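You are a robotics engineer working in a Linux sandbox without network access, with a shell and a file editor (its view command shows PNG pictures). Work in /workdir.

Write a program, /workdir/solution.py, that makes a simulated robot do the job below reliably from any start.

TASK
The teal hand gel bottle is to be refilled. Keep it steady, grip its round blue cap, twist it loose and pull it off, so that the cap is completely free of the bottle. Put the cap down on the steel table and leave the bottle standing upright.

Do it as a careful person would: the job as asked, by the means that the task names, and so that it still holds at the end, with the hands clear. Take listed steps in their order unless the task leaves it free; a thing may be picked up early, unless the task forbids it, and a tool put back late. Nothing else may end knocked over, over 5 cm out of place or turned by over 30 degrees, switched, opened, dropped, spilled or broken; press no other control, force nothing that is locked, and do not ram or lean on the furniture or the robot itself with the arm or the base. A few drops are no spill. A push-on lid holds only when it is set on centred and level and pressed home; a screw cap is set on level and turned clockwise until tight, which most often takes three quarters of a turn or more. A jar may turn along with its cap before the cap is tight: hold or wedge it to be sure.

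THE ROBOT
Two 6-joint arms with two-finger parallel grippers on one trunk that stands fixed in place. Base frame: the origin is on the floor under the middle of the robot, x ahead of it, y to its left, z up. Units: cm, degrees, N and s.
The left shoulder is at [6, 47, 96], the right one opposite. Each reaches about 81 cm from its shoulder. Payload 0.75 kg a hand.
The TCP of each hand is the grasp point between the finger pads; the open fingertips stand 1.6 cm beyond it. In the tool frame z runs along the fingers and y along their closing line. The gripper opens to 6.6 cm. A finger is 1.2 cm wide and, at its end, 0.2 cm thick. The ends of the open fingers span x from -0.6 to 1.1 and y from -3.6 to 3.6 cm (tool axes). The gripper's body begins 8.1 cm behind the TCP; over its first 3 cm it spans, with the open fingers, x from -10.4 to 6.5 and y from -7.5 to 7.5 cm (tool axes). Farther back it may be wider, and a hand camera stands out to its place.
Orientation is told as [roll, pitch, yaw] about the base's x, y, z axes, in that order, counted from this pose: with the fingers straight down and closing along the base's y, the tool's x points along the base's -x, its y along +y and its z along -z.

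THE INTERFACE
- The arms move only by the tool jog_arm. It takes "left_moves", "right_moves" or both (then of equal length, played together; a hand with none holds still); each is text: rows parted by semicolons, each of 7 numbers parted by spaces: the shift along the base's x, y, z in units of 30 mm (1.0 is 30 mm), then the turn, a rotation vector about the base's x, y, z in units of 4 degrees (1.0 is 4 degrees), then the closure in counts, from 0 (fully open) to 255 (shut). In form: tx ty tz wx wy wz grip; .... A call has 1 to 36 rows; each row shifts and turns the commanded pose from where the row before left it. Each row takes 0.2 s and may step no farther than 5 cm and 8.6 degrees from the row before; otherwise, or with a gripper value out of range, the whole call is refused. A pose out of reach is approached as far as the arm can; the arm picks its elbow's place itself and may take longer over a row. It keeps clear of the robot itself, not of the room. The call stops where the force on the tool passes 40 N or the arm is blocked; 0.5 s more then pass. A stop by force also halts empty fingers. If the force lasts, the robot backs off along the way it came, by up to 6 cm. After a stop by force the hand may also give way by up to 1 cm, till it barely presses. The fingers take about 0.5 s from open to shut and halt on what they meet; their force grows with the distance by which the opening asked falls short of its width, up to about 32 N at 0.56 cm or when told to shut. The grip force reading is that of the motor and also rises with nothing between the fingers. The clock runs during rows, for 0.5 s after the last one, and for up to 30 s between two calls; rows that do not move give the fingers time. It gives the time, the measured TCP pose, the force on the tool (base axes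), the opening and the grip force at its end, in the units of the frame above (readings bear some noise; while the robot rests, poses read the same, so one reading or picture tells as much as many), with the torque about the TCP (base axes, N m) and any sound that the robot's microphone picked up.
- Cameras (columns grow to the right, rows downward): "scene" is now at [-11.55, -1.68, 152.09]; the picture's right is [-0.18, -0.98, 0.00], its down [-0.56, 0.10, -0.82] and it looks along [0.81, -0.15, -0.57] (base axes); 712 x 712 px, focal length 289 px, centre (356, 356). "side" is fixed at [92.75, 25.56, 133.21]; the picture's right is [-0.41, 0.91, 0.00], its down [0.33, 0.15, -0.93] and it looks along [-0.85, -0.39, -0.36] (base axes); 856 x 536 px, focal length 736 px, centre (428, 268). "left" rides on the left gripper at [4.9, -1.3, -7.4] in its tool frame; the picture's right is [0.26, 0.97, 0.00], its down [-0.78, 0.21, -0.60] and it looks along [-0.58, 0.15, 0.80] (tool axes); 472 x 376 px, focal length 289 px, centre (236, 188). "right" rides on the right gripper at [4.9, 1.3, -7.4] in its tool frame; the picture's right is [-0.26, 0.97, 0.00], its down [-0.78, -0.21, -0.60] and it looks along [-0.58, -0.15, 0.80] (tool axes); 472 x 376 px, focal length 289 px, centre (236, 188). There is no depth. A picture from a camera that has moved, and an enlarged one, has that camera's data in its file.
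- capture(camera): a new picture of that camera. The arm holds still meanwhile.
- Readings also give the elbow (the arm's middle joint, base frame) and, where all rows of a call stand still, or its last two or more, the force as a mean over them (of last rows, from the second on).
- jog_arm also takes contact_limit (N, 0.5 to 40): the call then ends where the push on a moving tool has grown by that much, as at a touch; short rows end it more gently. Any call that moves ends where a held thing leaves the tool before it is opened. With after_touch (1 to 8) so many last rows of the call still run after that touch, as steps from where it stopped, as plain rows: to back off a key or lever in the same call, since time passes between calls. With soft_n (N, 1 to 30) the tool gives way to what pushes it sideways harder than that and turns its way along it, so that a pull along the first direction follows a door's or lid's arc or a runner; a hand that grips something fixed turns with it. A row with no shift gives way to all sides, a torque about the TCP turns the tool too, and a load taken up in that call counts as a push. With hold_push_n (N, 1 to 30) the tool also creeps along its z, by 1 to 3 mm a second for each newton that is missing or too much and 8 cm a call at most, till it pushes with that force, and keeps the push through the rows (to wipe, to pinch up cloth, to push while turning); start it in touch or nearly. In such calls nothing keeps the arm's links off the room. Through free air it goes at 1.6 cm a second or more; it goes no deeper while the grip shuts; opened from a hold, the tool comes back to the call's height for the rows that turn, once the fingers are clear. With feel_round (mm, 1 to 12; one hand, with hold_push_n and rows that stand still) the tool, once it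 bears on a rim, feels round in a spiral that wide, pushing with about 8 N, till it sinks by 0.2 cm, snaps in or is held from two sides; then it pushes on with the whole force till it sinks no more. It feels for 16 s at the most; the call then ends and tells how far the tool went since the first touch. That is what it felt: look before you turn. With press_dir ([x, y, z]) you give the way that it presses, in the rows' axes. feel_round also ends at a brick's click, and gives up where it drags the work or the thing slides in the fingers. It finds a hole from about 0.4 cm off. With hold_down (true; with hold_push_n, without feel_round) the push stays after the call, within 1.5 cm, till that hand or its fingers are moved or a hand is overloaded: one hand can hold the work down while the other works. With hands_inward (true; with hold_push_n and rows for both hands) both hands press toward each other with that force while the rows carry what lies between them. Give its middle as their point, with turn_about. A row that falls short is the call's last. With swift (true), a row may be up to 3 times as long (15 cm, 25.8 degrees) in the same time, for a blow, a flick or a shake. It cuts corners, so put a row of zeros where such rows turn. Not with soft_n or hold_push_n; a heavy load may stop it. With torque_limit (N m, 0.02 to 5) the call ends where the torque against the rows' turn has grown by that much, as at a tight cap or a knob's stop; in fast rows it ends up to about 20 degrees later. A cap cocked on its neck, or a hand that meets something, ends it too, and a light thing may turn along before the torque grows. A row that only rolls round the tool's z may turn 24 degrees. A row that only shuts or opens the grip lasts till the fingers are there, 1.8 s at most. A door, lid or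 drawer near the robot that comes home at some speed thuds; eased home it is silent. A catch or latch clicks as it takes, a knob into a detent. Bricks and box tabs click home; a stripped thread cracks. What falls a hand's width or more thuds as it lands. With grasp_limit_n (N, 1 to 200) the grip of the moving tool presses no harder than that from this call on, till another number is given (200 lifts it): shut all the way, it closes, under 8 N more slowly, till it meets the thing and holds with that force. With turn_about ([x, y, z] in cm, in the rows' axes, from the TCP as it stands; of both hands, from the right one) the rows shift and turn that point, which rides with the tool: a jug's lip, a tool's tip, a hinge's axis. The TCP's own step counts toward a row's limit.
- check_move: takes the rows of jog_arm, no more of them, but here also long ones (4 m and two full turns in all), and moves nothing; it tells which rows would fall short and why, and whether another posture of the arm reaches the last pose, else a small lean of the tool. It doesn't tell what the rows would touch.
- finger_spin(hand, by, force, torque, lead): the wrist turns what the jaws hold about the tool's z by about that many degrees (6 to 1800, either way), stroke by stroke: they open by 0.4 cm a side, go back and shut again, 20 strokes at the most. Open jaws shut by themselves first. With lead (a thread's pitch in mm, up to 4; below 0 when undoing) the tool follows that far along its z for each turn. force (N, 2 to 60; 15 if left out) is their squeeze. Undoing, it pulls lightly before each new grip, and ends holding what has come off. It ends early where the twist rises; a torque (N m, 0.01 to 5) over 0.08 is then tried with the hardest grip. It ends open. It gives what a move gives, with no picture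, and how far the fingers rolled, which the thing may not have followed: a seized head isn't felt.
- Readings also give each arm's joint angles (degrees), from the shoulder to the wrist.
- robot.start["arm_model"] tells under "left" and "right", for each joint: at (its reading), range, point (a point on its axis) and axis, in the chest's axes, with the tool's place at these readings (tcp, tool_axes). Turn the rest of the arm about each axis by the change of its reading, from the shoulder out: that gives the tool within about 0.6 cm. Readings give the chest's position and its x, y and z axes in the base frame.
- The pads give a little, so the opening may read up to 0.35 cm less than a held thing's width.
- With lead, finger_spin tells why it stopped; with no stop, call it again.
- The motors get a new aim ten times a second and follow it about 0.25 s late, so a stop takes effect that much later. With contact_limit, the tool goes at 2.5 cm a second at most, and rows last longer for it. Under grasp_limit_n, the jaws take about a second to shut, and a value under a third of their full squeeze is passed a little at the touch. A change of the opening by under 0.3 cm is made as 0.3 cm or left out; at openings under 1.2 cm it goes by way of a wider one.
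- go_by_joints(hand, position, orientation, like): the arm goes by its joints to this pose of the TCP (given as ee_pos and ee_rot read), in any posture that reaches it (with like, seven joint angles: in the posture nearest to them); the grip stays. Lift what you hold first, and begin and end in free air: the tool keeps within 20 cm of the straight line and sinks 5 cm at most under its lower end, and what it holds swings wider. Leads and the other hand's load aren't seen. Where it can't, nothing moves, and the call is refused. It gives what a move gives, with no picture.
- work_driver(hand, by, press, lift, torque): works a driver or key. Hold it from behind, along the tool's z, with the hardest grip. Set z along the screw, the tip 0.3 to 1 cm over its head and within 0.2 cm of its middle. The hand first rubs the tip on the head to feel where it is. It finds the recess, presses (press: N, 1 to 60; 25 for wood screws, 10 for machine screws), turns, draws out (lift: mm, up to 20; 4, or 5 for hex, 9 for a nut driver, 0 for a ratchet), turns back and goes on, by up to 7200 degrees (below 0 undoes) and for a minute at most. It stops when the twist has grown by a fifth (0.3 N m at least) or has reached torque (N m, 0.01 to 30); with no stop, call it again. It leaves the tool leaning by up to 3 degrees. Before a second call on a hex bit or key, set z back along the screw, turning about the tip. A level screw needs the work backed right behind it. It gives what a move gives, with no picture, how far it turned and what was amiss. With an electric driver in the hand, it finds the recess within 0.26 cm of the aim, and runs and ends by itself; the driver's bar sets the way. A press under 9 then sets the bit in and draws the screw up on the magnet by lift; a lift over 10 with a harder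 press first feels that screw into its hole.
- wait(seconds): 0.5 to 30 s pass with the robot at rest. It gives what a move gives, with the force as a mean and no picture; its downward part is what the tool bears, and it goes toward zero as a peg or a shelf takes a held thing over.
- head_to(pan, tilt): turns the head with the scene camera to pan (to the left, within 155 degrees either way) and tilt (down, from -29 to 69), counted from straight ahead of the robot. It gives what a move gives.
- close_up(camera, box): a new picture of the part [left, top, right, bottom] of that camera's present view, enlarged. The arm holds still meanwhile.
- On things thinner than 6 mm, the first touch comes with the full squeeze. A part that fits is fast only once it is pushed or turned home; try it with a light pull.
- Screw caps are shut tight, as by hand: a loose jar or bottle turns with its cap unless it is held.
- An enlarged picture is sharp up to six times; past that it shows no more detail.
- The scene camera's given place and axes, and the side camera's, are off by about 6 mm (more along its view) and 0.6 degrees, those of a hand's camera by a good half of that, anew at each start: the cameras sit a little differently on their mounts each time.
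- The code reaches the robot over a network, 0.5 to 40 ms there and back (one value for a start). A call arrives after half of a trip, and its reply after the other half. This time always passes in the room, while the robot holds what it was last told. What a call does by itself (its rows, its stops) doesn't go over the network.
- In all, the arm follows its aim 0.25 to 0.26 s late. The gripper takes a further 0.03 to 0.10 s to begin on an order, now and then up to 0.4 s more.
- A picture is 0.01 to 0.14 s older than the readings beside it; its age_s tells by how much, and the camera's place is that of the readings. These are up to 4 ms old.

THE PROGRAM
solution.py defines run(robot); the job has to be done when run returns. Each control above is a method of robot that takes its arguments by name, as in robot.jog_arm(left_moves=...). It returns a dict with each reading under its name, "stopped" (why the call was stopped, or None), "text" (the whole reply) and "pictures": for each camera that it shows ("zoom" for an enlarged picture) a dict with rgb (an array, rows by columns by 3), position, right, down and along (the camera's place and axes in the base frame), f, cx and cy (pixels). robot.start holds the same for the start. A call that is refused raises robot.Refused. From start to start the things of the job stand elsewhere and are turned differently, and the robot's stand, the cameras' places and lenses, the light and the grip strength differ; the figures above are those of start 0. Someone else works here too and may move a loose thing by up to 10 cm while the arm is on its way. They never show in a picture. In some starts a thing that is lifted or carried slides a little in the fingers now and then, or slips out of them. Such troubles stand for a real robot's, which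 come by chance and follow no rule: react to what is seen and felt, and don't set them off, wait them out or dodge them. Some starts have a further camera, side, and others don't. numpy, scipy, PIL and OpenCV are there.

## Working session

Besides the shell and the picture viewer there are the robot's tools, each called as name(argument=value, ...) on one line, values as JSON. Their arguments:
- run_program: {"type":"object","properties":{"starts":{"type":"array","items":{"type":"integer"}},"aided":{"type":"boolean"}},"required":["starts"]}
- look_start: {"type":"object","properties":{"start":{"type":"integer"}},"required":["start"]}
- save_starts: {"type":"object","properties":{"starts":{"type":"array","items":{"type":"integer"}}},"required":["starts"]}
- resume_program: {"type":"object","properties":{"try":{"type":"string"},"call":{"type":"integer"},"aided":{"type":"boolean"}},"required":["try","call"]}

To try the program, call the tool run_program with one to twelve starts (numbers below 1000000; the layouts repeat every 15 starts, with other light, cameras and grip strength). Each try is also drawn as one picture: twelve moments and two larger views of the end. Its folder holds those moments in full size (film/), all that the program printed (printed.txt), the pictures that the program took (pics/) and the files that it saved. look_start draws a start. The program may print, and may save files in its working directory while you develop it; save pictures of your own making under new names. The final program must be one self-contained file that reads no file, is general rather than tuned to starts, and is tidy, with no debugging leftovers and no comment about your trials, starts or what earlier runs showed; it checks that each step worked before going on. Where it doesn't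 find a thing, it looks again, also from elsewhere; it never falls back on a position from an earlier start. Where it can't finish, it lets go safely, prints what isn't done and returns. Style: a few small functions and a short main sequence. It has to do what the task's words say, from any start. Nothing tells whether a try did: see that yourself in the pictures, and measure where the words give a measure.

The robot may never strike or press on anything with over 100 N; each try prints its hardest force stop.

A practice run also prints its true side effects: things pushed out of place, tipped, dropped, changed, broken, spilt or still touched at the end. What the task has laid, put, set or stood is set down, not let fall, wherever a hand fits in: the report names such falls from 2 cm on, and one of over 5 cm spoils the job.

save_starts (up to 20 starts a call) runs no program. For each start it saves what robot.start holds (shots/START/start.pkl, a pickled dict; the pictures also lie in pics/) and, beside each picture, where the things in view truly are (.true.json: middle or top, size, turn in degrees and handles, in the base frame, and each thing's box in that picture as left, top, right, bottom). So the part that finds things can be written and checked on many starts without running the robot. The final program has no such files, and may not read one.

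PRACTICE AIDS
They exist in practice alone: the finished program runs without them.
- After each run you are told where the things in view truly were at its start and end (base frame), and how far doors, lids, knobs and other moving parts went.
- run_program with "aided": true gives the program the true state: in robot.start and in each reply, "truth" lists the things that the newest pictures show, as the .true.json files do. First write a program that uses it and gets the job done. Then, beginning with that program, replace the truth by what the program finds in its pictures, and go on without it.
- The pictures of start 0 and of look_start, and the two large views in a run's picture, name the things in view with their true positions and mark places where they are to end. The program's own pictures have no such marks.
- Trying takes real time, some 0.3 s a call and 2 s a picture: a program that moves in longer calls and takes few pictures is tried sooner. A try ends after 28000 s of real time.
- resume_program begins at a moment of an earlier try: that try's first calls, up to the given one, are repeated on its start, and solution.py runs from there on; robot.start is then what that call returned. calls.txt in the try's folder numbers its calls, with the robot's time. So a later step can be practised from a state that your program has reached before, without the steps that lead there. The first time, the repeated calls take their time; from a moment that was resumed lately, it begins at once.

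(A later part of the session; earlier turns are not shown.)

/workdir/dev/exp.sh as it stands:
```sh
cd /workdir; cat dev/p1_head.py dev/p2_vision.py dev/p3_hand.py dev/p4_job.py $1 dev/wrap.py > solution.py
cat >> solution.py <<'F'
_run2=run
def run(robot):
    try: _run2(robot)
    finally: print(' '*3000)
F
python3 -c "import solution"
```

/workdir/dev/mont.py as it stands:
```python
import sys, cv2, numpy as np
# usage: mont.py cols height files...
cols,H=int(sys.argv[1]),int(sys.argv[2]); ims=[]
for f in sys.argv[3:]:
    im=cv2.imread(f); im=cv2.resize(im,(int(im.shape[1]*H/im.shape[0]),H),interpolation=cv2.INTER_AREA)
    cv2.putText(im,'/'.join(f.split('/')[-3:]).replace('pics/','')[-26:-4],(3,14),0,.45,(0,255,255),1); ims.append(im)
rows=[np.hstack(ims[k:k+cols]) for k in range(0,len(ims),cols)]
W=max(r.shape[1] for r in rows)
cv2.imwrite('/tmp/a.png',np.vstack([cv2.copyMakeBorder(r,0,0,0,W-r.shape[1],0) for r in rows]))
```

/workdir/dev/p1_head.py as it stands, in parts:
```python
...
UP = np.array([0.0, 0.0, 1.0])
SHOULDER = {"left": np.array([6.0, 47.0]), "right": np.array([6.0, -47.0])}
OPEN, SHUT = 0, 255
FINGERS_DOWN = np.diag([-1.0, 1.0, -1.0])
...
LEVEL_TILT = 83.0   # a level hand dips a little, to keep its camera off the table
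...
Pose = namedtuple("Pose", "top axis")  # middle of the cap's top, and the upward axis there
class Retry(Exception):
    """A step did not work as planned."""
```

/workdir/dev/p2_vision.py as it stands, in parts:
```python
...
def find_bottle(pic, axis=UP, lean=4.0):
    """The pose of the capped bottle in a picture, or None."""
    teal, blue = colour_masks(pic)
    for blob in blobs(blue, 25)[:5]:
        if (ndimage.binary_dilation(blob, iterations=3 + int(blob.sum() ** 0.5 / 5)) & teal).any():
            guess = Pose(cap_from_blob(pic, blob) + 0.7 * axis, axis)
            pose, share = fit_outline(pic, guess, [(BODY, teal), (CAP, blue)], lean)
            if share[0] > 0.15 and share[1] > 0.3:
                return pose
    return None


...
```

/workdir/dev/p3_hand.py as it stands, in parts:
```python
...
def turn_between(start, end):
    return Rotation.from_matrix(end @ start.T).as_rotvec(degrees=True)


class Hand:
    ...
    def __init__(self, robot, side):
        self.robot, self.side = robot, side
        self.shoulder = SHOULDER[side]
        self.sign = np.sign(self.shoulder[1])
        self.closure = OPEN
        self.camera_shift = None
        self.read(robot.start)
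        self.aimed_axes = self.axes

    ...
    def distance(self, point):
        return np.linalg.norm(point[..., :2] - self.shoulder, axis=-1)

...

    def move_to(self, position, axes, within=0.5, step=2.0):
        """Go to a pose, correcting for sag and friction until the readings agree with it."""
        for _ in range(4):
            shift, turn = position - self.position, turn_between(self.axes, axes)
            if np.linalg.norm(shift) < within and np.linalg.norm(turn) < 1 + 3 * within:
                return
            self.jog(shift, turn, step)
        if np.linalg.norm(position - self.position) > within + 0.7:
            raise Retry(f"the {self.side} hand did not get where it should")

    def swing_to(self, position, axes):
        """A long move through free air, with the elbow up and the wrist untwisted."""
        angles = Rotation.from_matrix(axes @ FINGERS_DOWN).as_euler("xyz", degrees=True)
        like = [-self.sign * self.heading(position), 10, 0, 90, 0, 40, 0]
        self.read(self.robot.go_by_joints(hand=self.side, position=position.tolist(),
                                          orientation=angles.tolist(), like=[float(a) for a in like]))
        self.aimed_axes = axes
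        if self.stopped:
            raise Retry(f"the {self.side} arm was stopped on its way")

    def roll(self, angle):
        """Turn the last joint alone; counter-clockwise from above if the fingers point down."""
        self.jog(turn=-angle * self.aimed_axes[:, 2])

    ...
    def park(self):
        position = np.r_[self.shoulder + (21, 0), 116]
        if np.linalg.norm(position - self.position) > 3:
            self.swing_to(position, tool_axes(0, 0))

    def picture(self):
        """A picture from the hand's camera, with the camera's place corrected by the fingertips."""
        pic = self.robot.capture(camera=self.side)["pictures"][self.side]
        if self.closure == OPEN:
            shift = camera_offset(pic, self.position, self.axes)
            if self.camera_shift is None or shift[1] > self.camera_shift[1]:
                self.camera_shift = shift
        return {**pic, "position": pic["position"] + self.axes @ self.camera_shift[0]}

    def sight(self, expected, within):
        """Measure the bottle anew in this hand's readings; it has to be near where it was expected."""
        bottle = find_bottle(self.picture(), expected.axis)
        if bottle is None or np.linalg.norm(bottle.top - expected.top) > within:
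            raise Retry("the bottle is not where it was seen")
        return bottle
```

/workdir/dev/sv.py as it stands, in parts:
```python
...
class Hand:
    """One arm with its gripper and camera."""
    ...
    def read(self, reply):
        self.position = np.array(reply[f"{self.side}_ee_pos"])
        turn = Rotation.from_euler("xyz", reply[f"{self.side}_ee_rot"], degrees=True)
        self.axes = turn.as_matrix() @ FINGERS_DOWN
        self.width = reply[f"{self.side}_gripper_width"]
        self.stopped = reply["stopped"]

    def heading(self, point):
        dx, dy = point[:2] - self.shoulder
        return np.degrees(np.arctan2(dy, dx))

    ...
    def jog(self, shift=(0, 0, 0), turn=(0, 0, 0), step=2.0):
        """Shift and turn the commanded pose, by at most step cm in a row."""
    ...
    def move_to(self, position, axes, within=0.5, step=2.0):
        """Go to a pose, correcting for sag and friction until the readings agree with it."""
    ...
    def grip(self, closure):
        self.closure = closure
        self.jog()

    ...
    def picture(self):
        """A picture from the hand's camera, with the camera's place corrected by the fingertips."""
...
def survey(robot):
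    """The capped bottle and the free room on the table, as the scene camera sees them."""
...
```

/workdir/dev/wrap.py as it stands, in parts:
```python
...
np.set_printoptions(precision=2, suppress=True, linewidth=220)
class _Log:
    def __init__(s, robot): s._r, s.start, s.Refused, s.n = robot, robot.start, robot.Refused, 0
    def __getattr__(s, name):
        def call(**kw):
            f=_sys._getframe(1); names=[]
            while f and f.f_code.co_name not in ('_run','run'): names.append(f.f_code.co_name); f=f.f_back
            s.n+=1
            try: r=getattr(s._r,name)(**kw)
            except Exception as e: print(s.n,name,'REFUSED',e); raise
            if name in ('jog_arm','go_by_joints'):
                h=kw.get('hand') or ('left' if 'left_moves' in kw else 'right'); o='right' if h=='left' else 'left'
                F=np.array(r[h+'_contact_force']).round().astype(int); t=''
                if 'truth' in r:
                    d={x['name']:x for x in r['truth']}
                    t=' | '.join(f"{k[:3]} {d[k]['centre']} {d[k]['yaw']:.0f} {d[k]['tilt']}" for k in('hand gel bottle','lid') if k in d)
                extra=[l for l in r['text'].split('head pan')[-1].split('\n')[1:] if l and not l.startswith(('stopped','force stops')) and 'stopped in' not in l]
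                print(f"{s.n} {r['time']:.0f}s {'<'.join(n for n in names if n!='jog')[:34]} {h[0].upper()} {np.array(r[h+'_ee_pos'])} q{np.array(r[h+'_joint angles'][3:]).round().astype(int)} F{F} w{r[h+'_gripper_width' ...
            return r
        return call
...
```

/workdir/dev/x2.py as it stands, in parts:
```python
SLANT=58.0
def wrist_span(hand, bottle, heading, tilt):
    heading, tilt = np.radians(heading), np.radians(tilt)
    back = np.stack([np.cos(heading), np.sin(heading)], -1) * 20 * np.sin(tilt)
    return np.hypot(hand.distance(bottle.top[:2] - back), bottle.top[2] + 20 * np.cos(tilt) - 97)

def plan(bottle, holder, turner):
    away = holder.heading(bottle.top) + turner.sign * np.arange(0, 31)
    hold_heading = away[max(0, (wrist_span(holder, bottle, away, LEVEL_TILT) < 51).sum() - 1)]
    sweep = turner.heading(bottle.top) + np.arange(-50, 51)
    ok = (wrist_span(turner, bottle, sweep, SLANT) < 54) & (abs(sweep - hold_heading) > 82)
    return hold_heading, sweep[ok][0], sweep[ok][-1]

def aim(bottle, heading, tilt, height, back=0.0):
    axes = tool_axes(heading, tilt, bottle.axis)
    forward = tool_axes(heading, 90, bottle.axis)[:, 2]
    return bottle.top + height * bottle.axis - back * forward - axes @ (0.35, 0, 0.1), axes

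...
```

```bash
cd /workdir && for s in 0 12; do grep -v '^ *$' runs/010_start$s/printed.txt | cut -c1-230 | grep -v '^  File\|^    ' | head -40; done; ls runs/010_start0/pics; python3 dev/mont.py 3 300 runs/010_start0/pics/0{08,1*,2*}*.png runs/010_start0/film/11*
```

```text
1 2s swing_to<park L [ 27.55  46.87 115.6 ] q[ 95   0 110   0] F[13 -2 10] w6.60 o:z112.18 w6.60 han [50.4, -4.3, 95.8] -51 0 | lid [50.4, -4.3, 101.1] -51 0
2 4s swing_to<park R [ 27.55 -46.86 115.65] q[ 95   0 110   0] F[12  2  8] w6.60 o:z115.56 w6.60 han [50.4, -4.3, 95.8] -51 0
   see (array([ 50.66,  -5.39, 102.25]), array([-0.,  0.]))
   see (array([ 50.15,  -5.41, 102.42]), array([-0.  ,  0.73]))
PLAN right -20.0 -31.0 50.0 50.944252397335795
6 8s swing_to L [ 44.6    9.84 111.09] q[ 96  64  39 -76] F[-4  4  2] w6.60 o:z115.60 w6.60 han [50.4, -4.3, 95.8] -51 0 | lid [50.4, -4.3, 101.1] -51 0
7 9s move_to L [ 45.16   8.65 106.06] q[100  76  34 -91] F[3 0 6] w6.60 o:z115.58 w6.60 han [50.4, -4.3, 95.8] -51 0 | lid [50.4, -4.3, 101.1] -51 0
   cam [-0.02 -0.1   0.1 ] 0.86
   see (array([ 50.85,  -3.53, 102.03]), array([-3.59,  5.53]))
9 10s move_to L [48.24  3.07 99.23] q[  99  132   49 -146] F[-13  10   5] w6.60 o:z115.57 w6.60 han [50.4, -4.3, 95.8] -51 0 | lid [50.4, -4.3, 101.1] -51 0
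10 11s move_to L [ 48.44   2.76 100.04] q[  98  132   50 -146] F[-15   9   5] w6.60 o:z115.57 w6.60 han [50.4, -4.3, 95.8] -51 0 | lid [50.4, -4.3, 101.1] -51 0
   cam [-0.06 -0.1   0.16] 0.84
   see (array([ 50.4 ,  -4.29, 101.45]), array([-3.51,  7.45]))
12 13s move_to L [ 50.57  -3.86 100.2 ] q[  81  133   43 -142] F[-16  14   3] w6.60 o:z115.56 w6.60 han [50.4, -4.3, 95.8] -51 0 | lid [50.4, -4.3, 101.1] -51 0
13 14s move_to L [ 50.39  -4.29 100.26] q[  81  135   42 -143] F[-5  5  3] w6.60 o:z115.56 w6.60 han [50.4, -4.3, 95.8] -51 0 | lid [50.4, -4.3, 101.1] -51 0
   cam [-0.06 -0.1   0.14] 0.73
   see (array([ 50.09,  -4.  , 101.24]), array([ 0.82, -1.92]))
15 15s move_to L [50.04 -3.83 97.02] q[  81  122   35 -132] F[ 11 -12  -3] w6.60 o:z115.56 w6.60 han [50.2, -4.2, 95.8] -51 0 | lid [50.2, -4.2, 101.1] -51 0
16 16s move_to L [49.84 -3.54 97.02] q[  83  122   35 -132] F[ 16 -14  -4] w6.60 o:z115.56 w6.60 han [50.0, -4.0, 95.8] -51 0 | lid [50.0, -4.0, 101.1] -51 0
17 17s move_to L [49.83 -3.52 97.05] q[  83  122   34 -132] F[ 11 -10  -7] w6.60 o:z115.55 w6.60 han [50.0, -3.9, 95.8] -51 0 | lid [50.0, -3.9, 101.1] -51 0
18 18s move_to L [49.85 -3.45 97.27] q[  83  121   34 -132] F[ 2 -4 -6] w6.60 o:z115.55 w6.60 han [50.0, -3.9, 95.8] -51 0 | lid [50.0, -3.9, 101.1] -51 0
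19 20s grip L [49.87 -3.42 98.87] q[  82  122   35 -131] F[-4  4 -2] w4.49 o:z115.55 w6.60 han [50.1, -3.8, 95.8] -53 0 | lid [50.1, -3.8, 101.2] -53 0
20 22s  L [49.97 -3.52 99.57] q[  82  125   36 -135] F[ 6 -6  7] w3.61 o:z115.56 w6.60 han [50.2, -3.7, 95.8] -53 0 | lid [50.2, -3.7, 101.1] -53 0
21 24s swing_to R [ 38.48  -8.25 110.93] q[ 90 -54  58  72] F[ -7 -14  -5] w6.60 o:z99.57 w3.61 han [50.2, -3.7, 95.8] -53 0 | lid [50.2, -3.7, 101.2] -53 0
22 25s move_to R [ 42.3   -6.61 106.43] q[ 91 -59  48  80] F[0 3 7] w6.60 o:z99.58 w3.61 han [50.2, -3.7, 95.8] -53 0 | lid [50.2, -3.7, 101.2] -53 0
   cam [ 0.02 -0.1   0.54] 0.71
   see None
Traceback (most recent call last):
<run_path>.Retry: the bottle is not where it was seen
1 2s swing_to<park L [ 27.31  46.96 115.64] q[ 95   0 110   0] F[ 8 -1  9] w6.60 o:z115.03 w6.60 han [55.2, -12.6, 95.8] -55 0 | lid [55.2, -12.6, 101.1] -55 0
2 4s swing_to<park R [ 27.58 -46.86 115.57] q[ 95   0 110   0] F[11  1  8] w6.60 o:z115.59 w6.60 han [55.2, -12.6, 95.8] -55 0
   see (array([ 56.81, -12.21, 101.04]), array([-0., -0.]))
   see (array([ 55.37, -12.13, 101.86]), array([-0.  , -0.62]))
PLAN right 0.0 -3.0 49.99999999999999 57.64859478920101
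6 8s swing_to L [ 45.19   0.21 110.27] q[83 -1 19  1] F[-8 12 -1] w6.60 o:z115.50 w6.60 han [55.2, -12.6, 95.8] -55 0 | lid [55.2, -12.6, 101.1] -55 0
7 9s move_to L [ 45.77  -0.85 106.1 ] q[87 -1  9  0] F[ 2 -1  6] w6.60 o:z115.50 w6.60 han [55.2, -12.6, 95.8] -55 0 | lid [55.2, -12.6, 101.1] -55 0
   cam [ 0.56  0.04 -0.56] 0.8
   see (array([ 54.47, -13.06, 101.62]), array([-3.72, -1.17]))
9 10s move_to L [ 46.64  -2.29 104.14] q[ 87 -13   1  12] F[-5  7  2] w6.60 o:z115.50 w6.60 han [55.2, -12.6, 95.8] -55 0 | lid [55.2, -12.6, 101.1] -55 0
10 11s move_to L [ 46.67  -2.31 104.07] q[ 87 -13   1  12] F[-7  9  1] w6.60 o:z115.49 w6.60 han [55.2, -12.6, 95.8] -55 0 | lid [55.2, -12.6, 101.1] -55 0
11 12s move_to L [ 46.76  -2.4  104.07] q[ 87 -14   1  13] F[-6 11  0] w6.60 o:z115.50 w6.60 han [55.2, -12.6, 95.8] -55 0 | lid [55.2, -12.6, 101.1] -55 0
12 12s move_to L [ 46.79  -2.52 104.06] q[ 87 -15   0  14] F[-6  9  2] w6.60 o:z115.50 w6.60 han [55.2, -12.6, 95.8] -55 0 | lid [55.2, -12.6, 101.1] -55 0
Traceback (most recent call last):
<run_path>.Retry: the left hand did not get where it should
000_left.json
000_left.png
000_right.json
000_right.png
000_scene.json
000_scene.png
000_side.json
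000_side.png
005_scene.json
005_scene.png
006_zoom.json
006_zoom.png
009_left.json
009_left.png
013_left.json
013_left.png
016_left.json
016_left.png
027_right.json
027_right.png[ WARN:0@0.007] global loadsave.cpp:275 findDecoder imread_('runs/010_start0/pics/008*.png'): can't open/read file: check file path/integrity
Traceback (most recent call last):
  File "/workdir/dev/mont.py", line 5, in <module>
    im=cv2.imread(f); im=cv2.resize(im,(int(im.shape[1]*H/im.shape[0]),H),interpolation=cv2.INTER_AREA)
                                            ^^^^^^^^
AttributeError: 'NoneType' object has no attribute 'shape'
```

View /tmp/a.png

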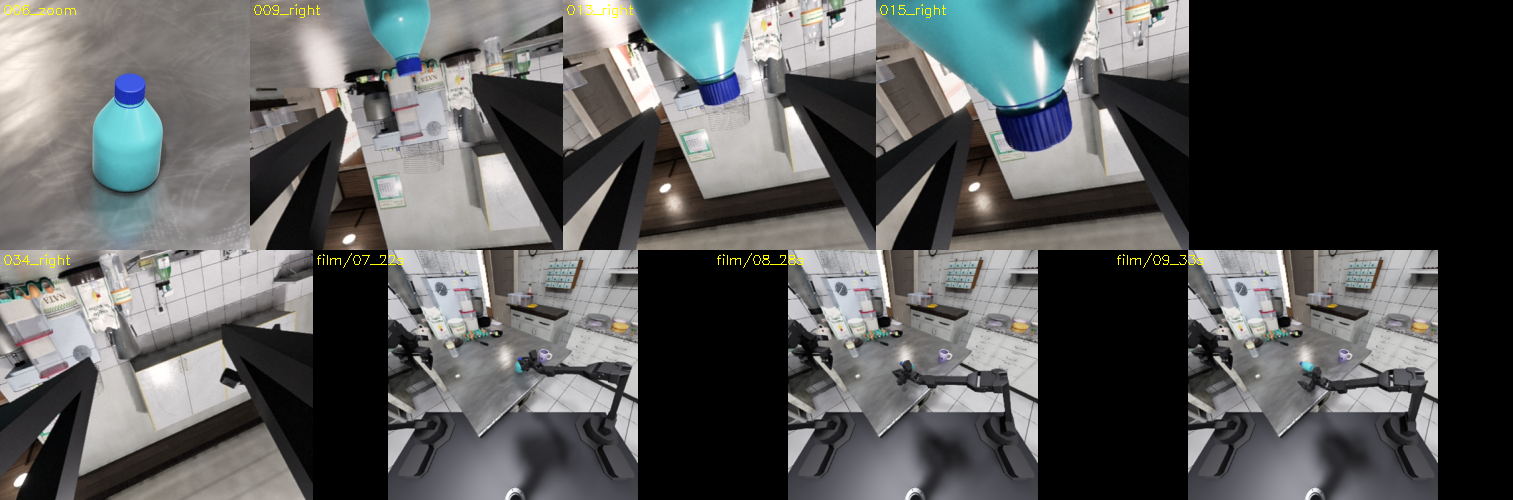

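```bash
cd /workdir && python3 dev/mont.py 3 330 runs/010_start0/pics/0{09,13,16,27}*.png runs/010_start0/film/11*
```

```text
(no output)
```

View /tmp/a.png

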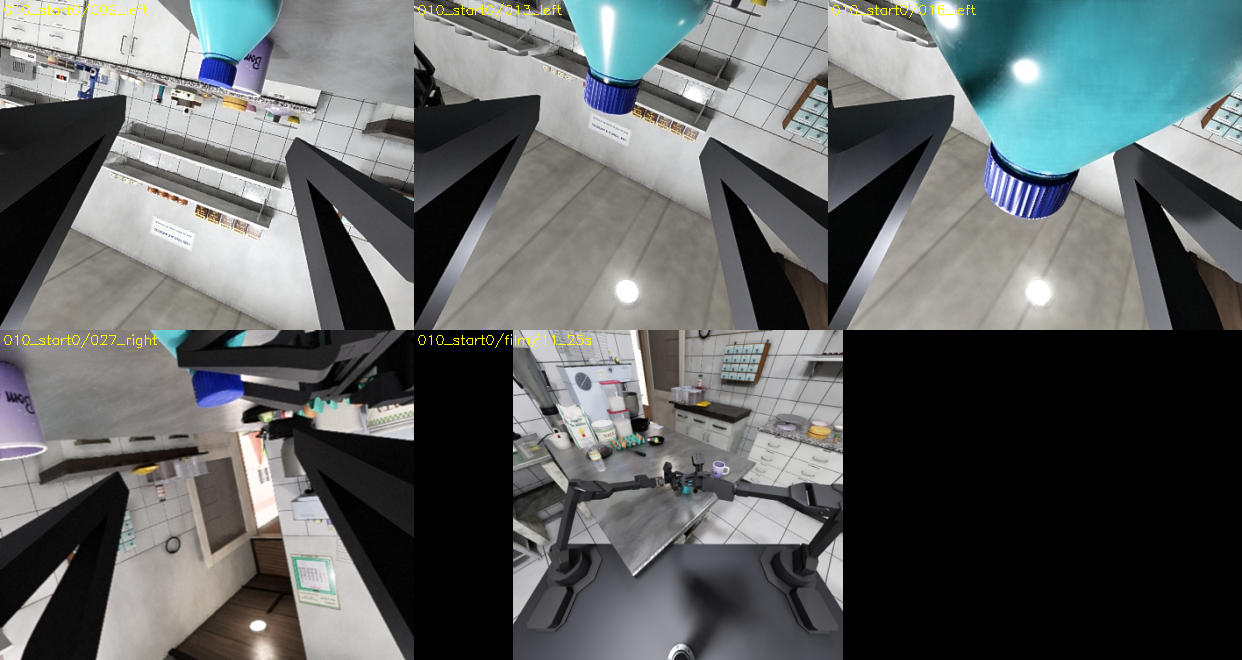

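```bash
cd /workdir && sed -i "s/q{np.array(r\[h+'_joint angles'\]\[3:\])/r{np.array(r[h+'_ee_rot']).round().astype(int)} q{np.array(r[h+'_joint angles'][3:])/" dev/wrap.py && python3 - <<'E'
s=open('/workdir/dev/wrap.py').read()
s=s.replace("r{np.array(r[h+'_ee_rot']).round().astype(int)}","r{_hr(r[h+'_ee_rot'])}")
s=s.replace("class _Log:","""def _hr(e):
    A=Rotation.from_euler('xyz',e,degrees=True).as_matrix()@FINGERS_DOWN
    return np.degrees([np.arctan2(-A[0,1],A[1,1]),np.arccos(-A[2,2]),np.arcsin(A[2,1])]).round().astype(int)
class _Log:""")
open('/workdir/dev/wrap.py','w').write(s)
E
sed -n '1,/^def run/p' dev/x2.py | head -n -1 > dev/x0.py
cat dev/x0.py - > dev/x3.py <<'E'
def run(robot):
    h=Hand(robot,'left')
    seen=Pose(np.array([50.09,-4.0,101.24]),UP); chi=h.heading(np.array([50.15,-5.41]))-20
    h.move_to(*aim(seen, chi, LEVEL_TILT, -2.6, 0.0), within=0.3, step=1)
    for k in range(4): h.jog(-1.5*UP,step=0.5)
    h.grip(SHUT)
    h.jog(); robot.wait(seconds=5); h.jog()
    h.picture()
    for k in range(3): h.jog(1.5*UP,step=0.5)
    robot.wait(seconds=5); h.jog()
E
bash dev/exp.sh dev/x3.py; cat > dev/show.sh <<'E'
grep -v '^ *$' /workdir/runs/$1/printed.txt | grep -v '^  File\|^    \S' | sed 's/\[ */[/g; s/  */ /g' | cut -c1-${2:-220}
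E
```

```text
(no output)
```

resume_program(try="010_start0", call=14, aided=true)

```text
start 0: the program crashed; ended at 30 s after 12 calls; force stops 0; side effects: teal bottle is still touched; picture: runs/011_start0/film.png
truly, at the start (base frame, cm): hand gel bottle middle [50.4, -4.3, 95.8], turned -51.0 degrees; lid middle [50.4, -4.3, 101.1], turned -51.0 degrees; water bottle cap middle [43.8, 45.5, 90.7], turned -45.0 degrees
truly, at the end (base frame, cm): hand gel bottle middle [50.4, -4.3, 95.8], turned -51.0 degrees; lid middle [50.4, -4.3, 101.2], turned -51.0 degrees; purple mug middle [65.1, -28.1, 94.6], turned -107.0 degrees; oven mitt middle [49.7, 4.2, 56.8], turned -33.0 degrees; margarine pail lid middle [50.3, 8.3, 54.5], turned -37.0 degrees
                                                                                                                                                                                                                                                                                                                                                                                                                                                                                                                                                                                                                                                                                                                                                                                                                                                                                                                                                                                                                                                                                                                                                                                                                                                                                                                                                                                                                                                                                                                                                                                                                                                     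                                                                                                                                   
Traceback (most recent call last):
  File "solution.py", line 543, in run
    try: _run2(robot)
         ~~~~~^^^^^^^
  File "solution.py", line 540, in run
    def run(robot): _run(_Log(robot))
                    ~~~~^^^^^^^^^^^^^
  File "solution.py", line 503, in run
    h.picture()
    ~~~~~~~~~^^
  File "solution.py", line 303, in picture
    return {**pic, "position": pic["position"] + self.axes @ self.camera_shift[0]}
                                                             ~~~~~~~~~~~~~~~~~^^^
TypeError: 'NoneType' object is not subscriptable
```

```bash
cd /workdir && bash dev/show.sh 011_start0
```

```text
1 15s move_to L [50.13 -4.17 97.19] r[-70 82 0] q[81 124 36 -134] F[11 -11 -6] w6.60 o:z115.55 w6.60 han [50.4, -4.3, 95.8] -51 0 | lid [50.4, -4.3, 101.1] -51 0
2 16s move_to L [50.19 -3.98 98.4 ] r[-70 82 0] q[81 122 34 -132] F[17 -14 -8] w6.60 o:z115.55 w6.60 han [50.4, -4.3, 95.8] -51 0 | lid [50.4, -4.3, 101.1] -51 0
3 16s move_to L [50.13 -3.91 98.89] r[-70 82 0] q[81 123 34 -132] F[18 -16 -8] w6.60 o:z115.55 w6.60 han [50.4, -4.3, 95.8] -51 0 | lid [50.4, -4.3, 101.1] -51 0
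4 18s L [50.08 -3.79 98.95] r[-70 84 0] q[82 125 36 -135] F[8 -8 -1] w6.60 o:z115.54 w6.60 han [50.4, -4.3, 95.8] -51 0 | lid [50.4, -4.3, 101.1] -51 0
5 19s L [50.02 -3.77 99.1 ] r[-70 85 1] q[82 128 37 -138] F[5 -4 7] w6.60 o:z115.54 w6.60 han [50.4, -4.3, 95.8] -51 0 | lid [50.4, -4.3, 101.1] -51 0
6 20s L [49.99 -3.74 97.64] r[-70 85 1] q[83 130 38 -140] F[3 -4 6] w6.60 o:z115.55 w6.60 han [50.4, -4.3, 95.8] -51 0 | lid [50.4, -4.3, 101.1] -51 0
7 21s L [49.92 -3.76 96.84] r[-70 86 1] q[83 132 40 -143] F[3 -3 8] w6.60 o:z115.56 w6.60 han [50.4, -4.3, 95.8] -51 0 | lid [50.4, -4.3, 101.1] -51 0
8 22s grip L [49.95 -3.77 97. ] r[-70 86 1] q[83 132 40 -142] F[-4 2 8] w6.17 o:z115.56 w6.60 han [50.4, -4.3, 95.8] -51 0 | lid [50.4, -4.3, 101.2] -51 0
9 23s L [49.95 -3.77 97. ] r[-70 86 1] q[83 132 40 -142] F[-2 1 8] w6.17 o:z115.56 w6.60 han [50.4, -4.3, 95.8] -51 0 | lid [50.4, -4.3, 101.2] -51 0
11 29s L [49.96 -3.78 97.01] r[-70 86 1] q[83 132 40 -142] F[-2 1 8] w6.17 o:z115.59 w6.60 han [50.4, -4.3, 95.8] -51 0 | lid [50.4, -4.3, 101.2] -51 0
Traceback (most recent call last):
TypeError: 'NoneType' object is not subscriptable
```

```bash
cd /workdir && python3 - <<'E'
s=open('dev/p3_hand.py').read()
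a=s.index("    def move_to"); b=s.index("    def swing_to")
s=s[:a]+'''    def move_to(self, position, axes, within=0.5, step=2.0):
        """Go to a pose, correcting for sag and friction until the readings agree with it."""
        for _ in range(10):
            shift, turn = position - self.position, turn_between(self.axes, axes)
            aligned = np.linalg.norm(turn) < 4
            if aligned and np.linalg.norm(shift) < within:
                return
            self.jog(shift, turn * (not aligned), step)
        if np.linalg.norm(position - self.position) > within + 0.5:
            raise Retry(f"the {self.side} hand did not get where it should")

    def sink(self, height):
        """Lower the hand until it comes to rest on something at about that height."""
        for _ in range(14):
            before = self.position[2]
            self.jog(-0.8 * UP, step=0.4)
            if self.position[2] > before - 0.15 and self.position[2] < height + 0.9:
                return
            if self.position[2] < height - 2:
                break
        raise Retry(f"the {self.side} hand did not come to rest where it should")

'''+s[b:]
s=s.replace("self.camera_shift = None","self.camera_shift = (np.zeros(3), 0.0)").replace("if self.camera_shift is None or shift[1]","if shift[1]")
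s=s.replace("find_bottle(self.picture(), expected.axis)","find_bottle(self.picture(), lean=0.5)")
open('dev/p3_hand.py','w').write(s)
s=open('dev/p2_vision.py').read()
s=s.replace("if share[0] > 0.15 and share[1] > 0.3:","if share[0] > 0.15 and share[1] > 0.3 or share[1] > 0.5:")
open('dev/p2_vision.py','w').write(s)
E
cat dev/x0.py - > dev/x4.py <<'E'
def run(robot):
    hands = [Hand(robot, side) for side in SHOULDER]
    for hand in hands:
        hand.park()
    bottle, room = survey(robot)
    turner, holder = sorted(hands, key=lambda h: h.distance(bottle.top))
    chi, first, last = plan(bottle, holder, turner)
    print("PLAN", turner.side, chi - holder.heading(bottle.top), first - turner.heading(bottle.top), last - turner.heading(bottle.top), wrist_span(holder, bottle, chi, LEVEL_TILT))
    holder.swing_to(*aim(bottle, chi, LEVEL_TILT, 7, 18))
    holder.move_to(*aim(bottle, chi, LEVEL_TILT, -1, 16), within=1.5)
    seen = holder.sight(bottle, 4.5)
    holder.move_to(*aim(seen, chi, LEVEL_TILT, -1, 6), within=0.8)
    seen = holder.sight(seen, 2.5)
    holder.move_to(*aim(seen, chi, LEVEL_TILT, -1.5, 0), within=0.6, step=1.5)
    seen = holder.sight(seen, 1.5)
    holder.move_to(*aim(seen, chi, LEVEL_TILT, -2.5, 0), within=0.4, step=0.6)
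    holder.sink(seen.top[2] - 3.9)
    holder.jog(-2 * UP, step=0.5)
    holder.grip(SHUT)
    holder.jog(-2 * UP, step=0.5)
    turner.swing_to(*aim(bottle, first, SLANT, 9, 12))
    turner.move_to(*aim(bottle, first, SLANT, 2, 8), within=1.0)
    seen = turner.sight(bottle, 4.5)
    for stroke in range(7):
        turner.move_to(*aim(seen, first, SLANT, 1.2), within=0.5)
        seen = turner.sight(seen, 2)
        turner.move_to(*aim(seen, first, SLANT, -0.5), within=0.3, step=1)
        turner.sight(seen, 2)
        turner.grip(SHUT)
        for k in range(2):
            turner.jog(turn=(last - first) / 2 * UP)
        z, zh = turner.position[2], holder.position[2]
        if stroke == 0: robot.capture(camera='scene')
        if (stroke + 1) * (last - first) > 200:
            turner.jog(2 * UP, step=0.5)
            turner.jog(2 * UP, step=0.5)
            turner.picture()
            if turner.position[2] - z > 0.7 and holder.position[2] - zh < 0.3:
                turner.jog(2.5 * UP, step=0.5)
                turner.picture(); holder.picture()
                break
            turner.jog(-4 * UP, step=0.5)
        turner.grip(OPEN)
        turner.jog(4 * UP)
        turner.jog(turn=(first - last) * UP)
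E
bash dev/exp.sh dev/x4.py
```

```text
(no output)
```

run_program(starts=[0,12], aided=true)

```text
start 0: the program crashed; ended at 117 s after 104 calls; force stops 1, the hardest at 40 N; side effects: teal bottle is still touched; picture: runs/012_start0/film.png
truly, at the start (base frame, cm): hand gel bottle middle [50.4, -4.3, 95.8], turned -51.0 degrees; lid middle [50.4, -4.3, 101.1], turned -51.0 degrees; water bottle cap middle [43.8, 45.5, 90.7], turned -45.0 degrees
truly, at the end (base frame, cm): hand gel bottle middle [50.7, -4.6, 96.0], turned -50.0 degrees; lid middle [51.0, -4.3, 101.6], turned -142.0 degrees; purple mug middle [65.1, -28.1, 94.6], turned -107.0 degrees; oven mitt middle [49.7, 4.2, 56.8], turned -33.0 degrees
                                                                                                                                                                                                                                                                                                                                                                                                                                                                                                                                                                                                                                                                                                                                                                                                                                                                                                                                                                                                                                                                                                                                                                                                                                                                                                                                                                                                                                                                                                                                                                                                                                                                                     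                                                                                                                                                                                                              
Traceback (most recent call last):
  File "solution.py", line 590, in run
    try: _run2(robot)
         ~~~~~^^^^^^^
  File "solution.py", line 587, in run
    def run(robot): _run(_Log(robot))
                    ~~~~^^^^^^^^^^^^^
  File "solution.py", line 533, in run
    seen = turner.sight(seen, 2)
  File "solution.py", line 321, in sight
    raise Retry("the bottle is not where it was seen")
<run_path>.Retry: the bottle is not where it was seen

start 12: the program crashed; ended at 83 s after 87 calls; force stops 0; side effects: teal bottle is still touched; picture: runs/012_start12/film.png
truly, at the start (base frame, cm): hand gel bottle middle [55.2, -12.6, 95.8], turned -55.0 degrees; lid middle [55.2, -12.6, 101.1], turned -55.0 degrees
truly, at the end (base frame, cm): hand gel bottle middle [55.0, -12.8, 95.8], turned -52.0 degrees; lid middle [54.9, -12.8, 101.3], turned 69.0 degrees; oven mitt middle [53.2, 0.6, 56.8], turned -33.0 degrees; purple mug middle [84.5, -47.5, 94.6], turned -107.0 degrees
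                                                                                                                                                                                                                                                                                                                                                                                                                                                                                                                                                                                                                                                                                                                                                                                                                                                                                                                                                                                                                                                                                                                                                                                                                                                                                                                                                                                                                                                                                                                                                                                                                                                                                                                                                               
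Traceback (most recent call last):
  File "solution.py", line 590, in run
    try: _run2(robot)
         ~~~~~^^^^^^^
  File "solution.py", line 587, in run
    def run(robot): _run(_Log(robot))
                    ~~~~^^^^^^^^^^^^^
  File "solution.py", line 534, in run
    turner.move_to(*aim(seen, first, SLANT, -0.5), within=0.3, step=1)
    ~~~~~~~~~~~~~~^^^^^^^^^^^^^^^^^^^^^^^^^^^^^^^^^^^^^^^^^^^^^^^^^^^^
  File "solution.py", line 272, in move_to
    raise Retry(f"the {self.side} hand did not get where it should")
<run_path>.Retry: the right hand did not get where it should
```

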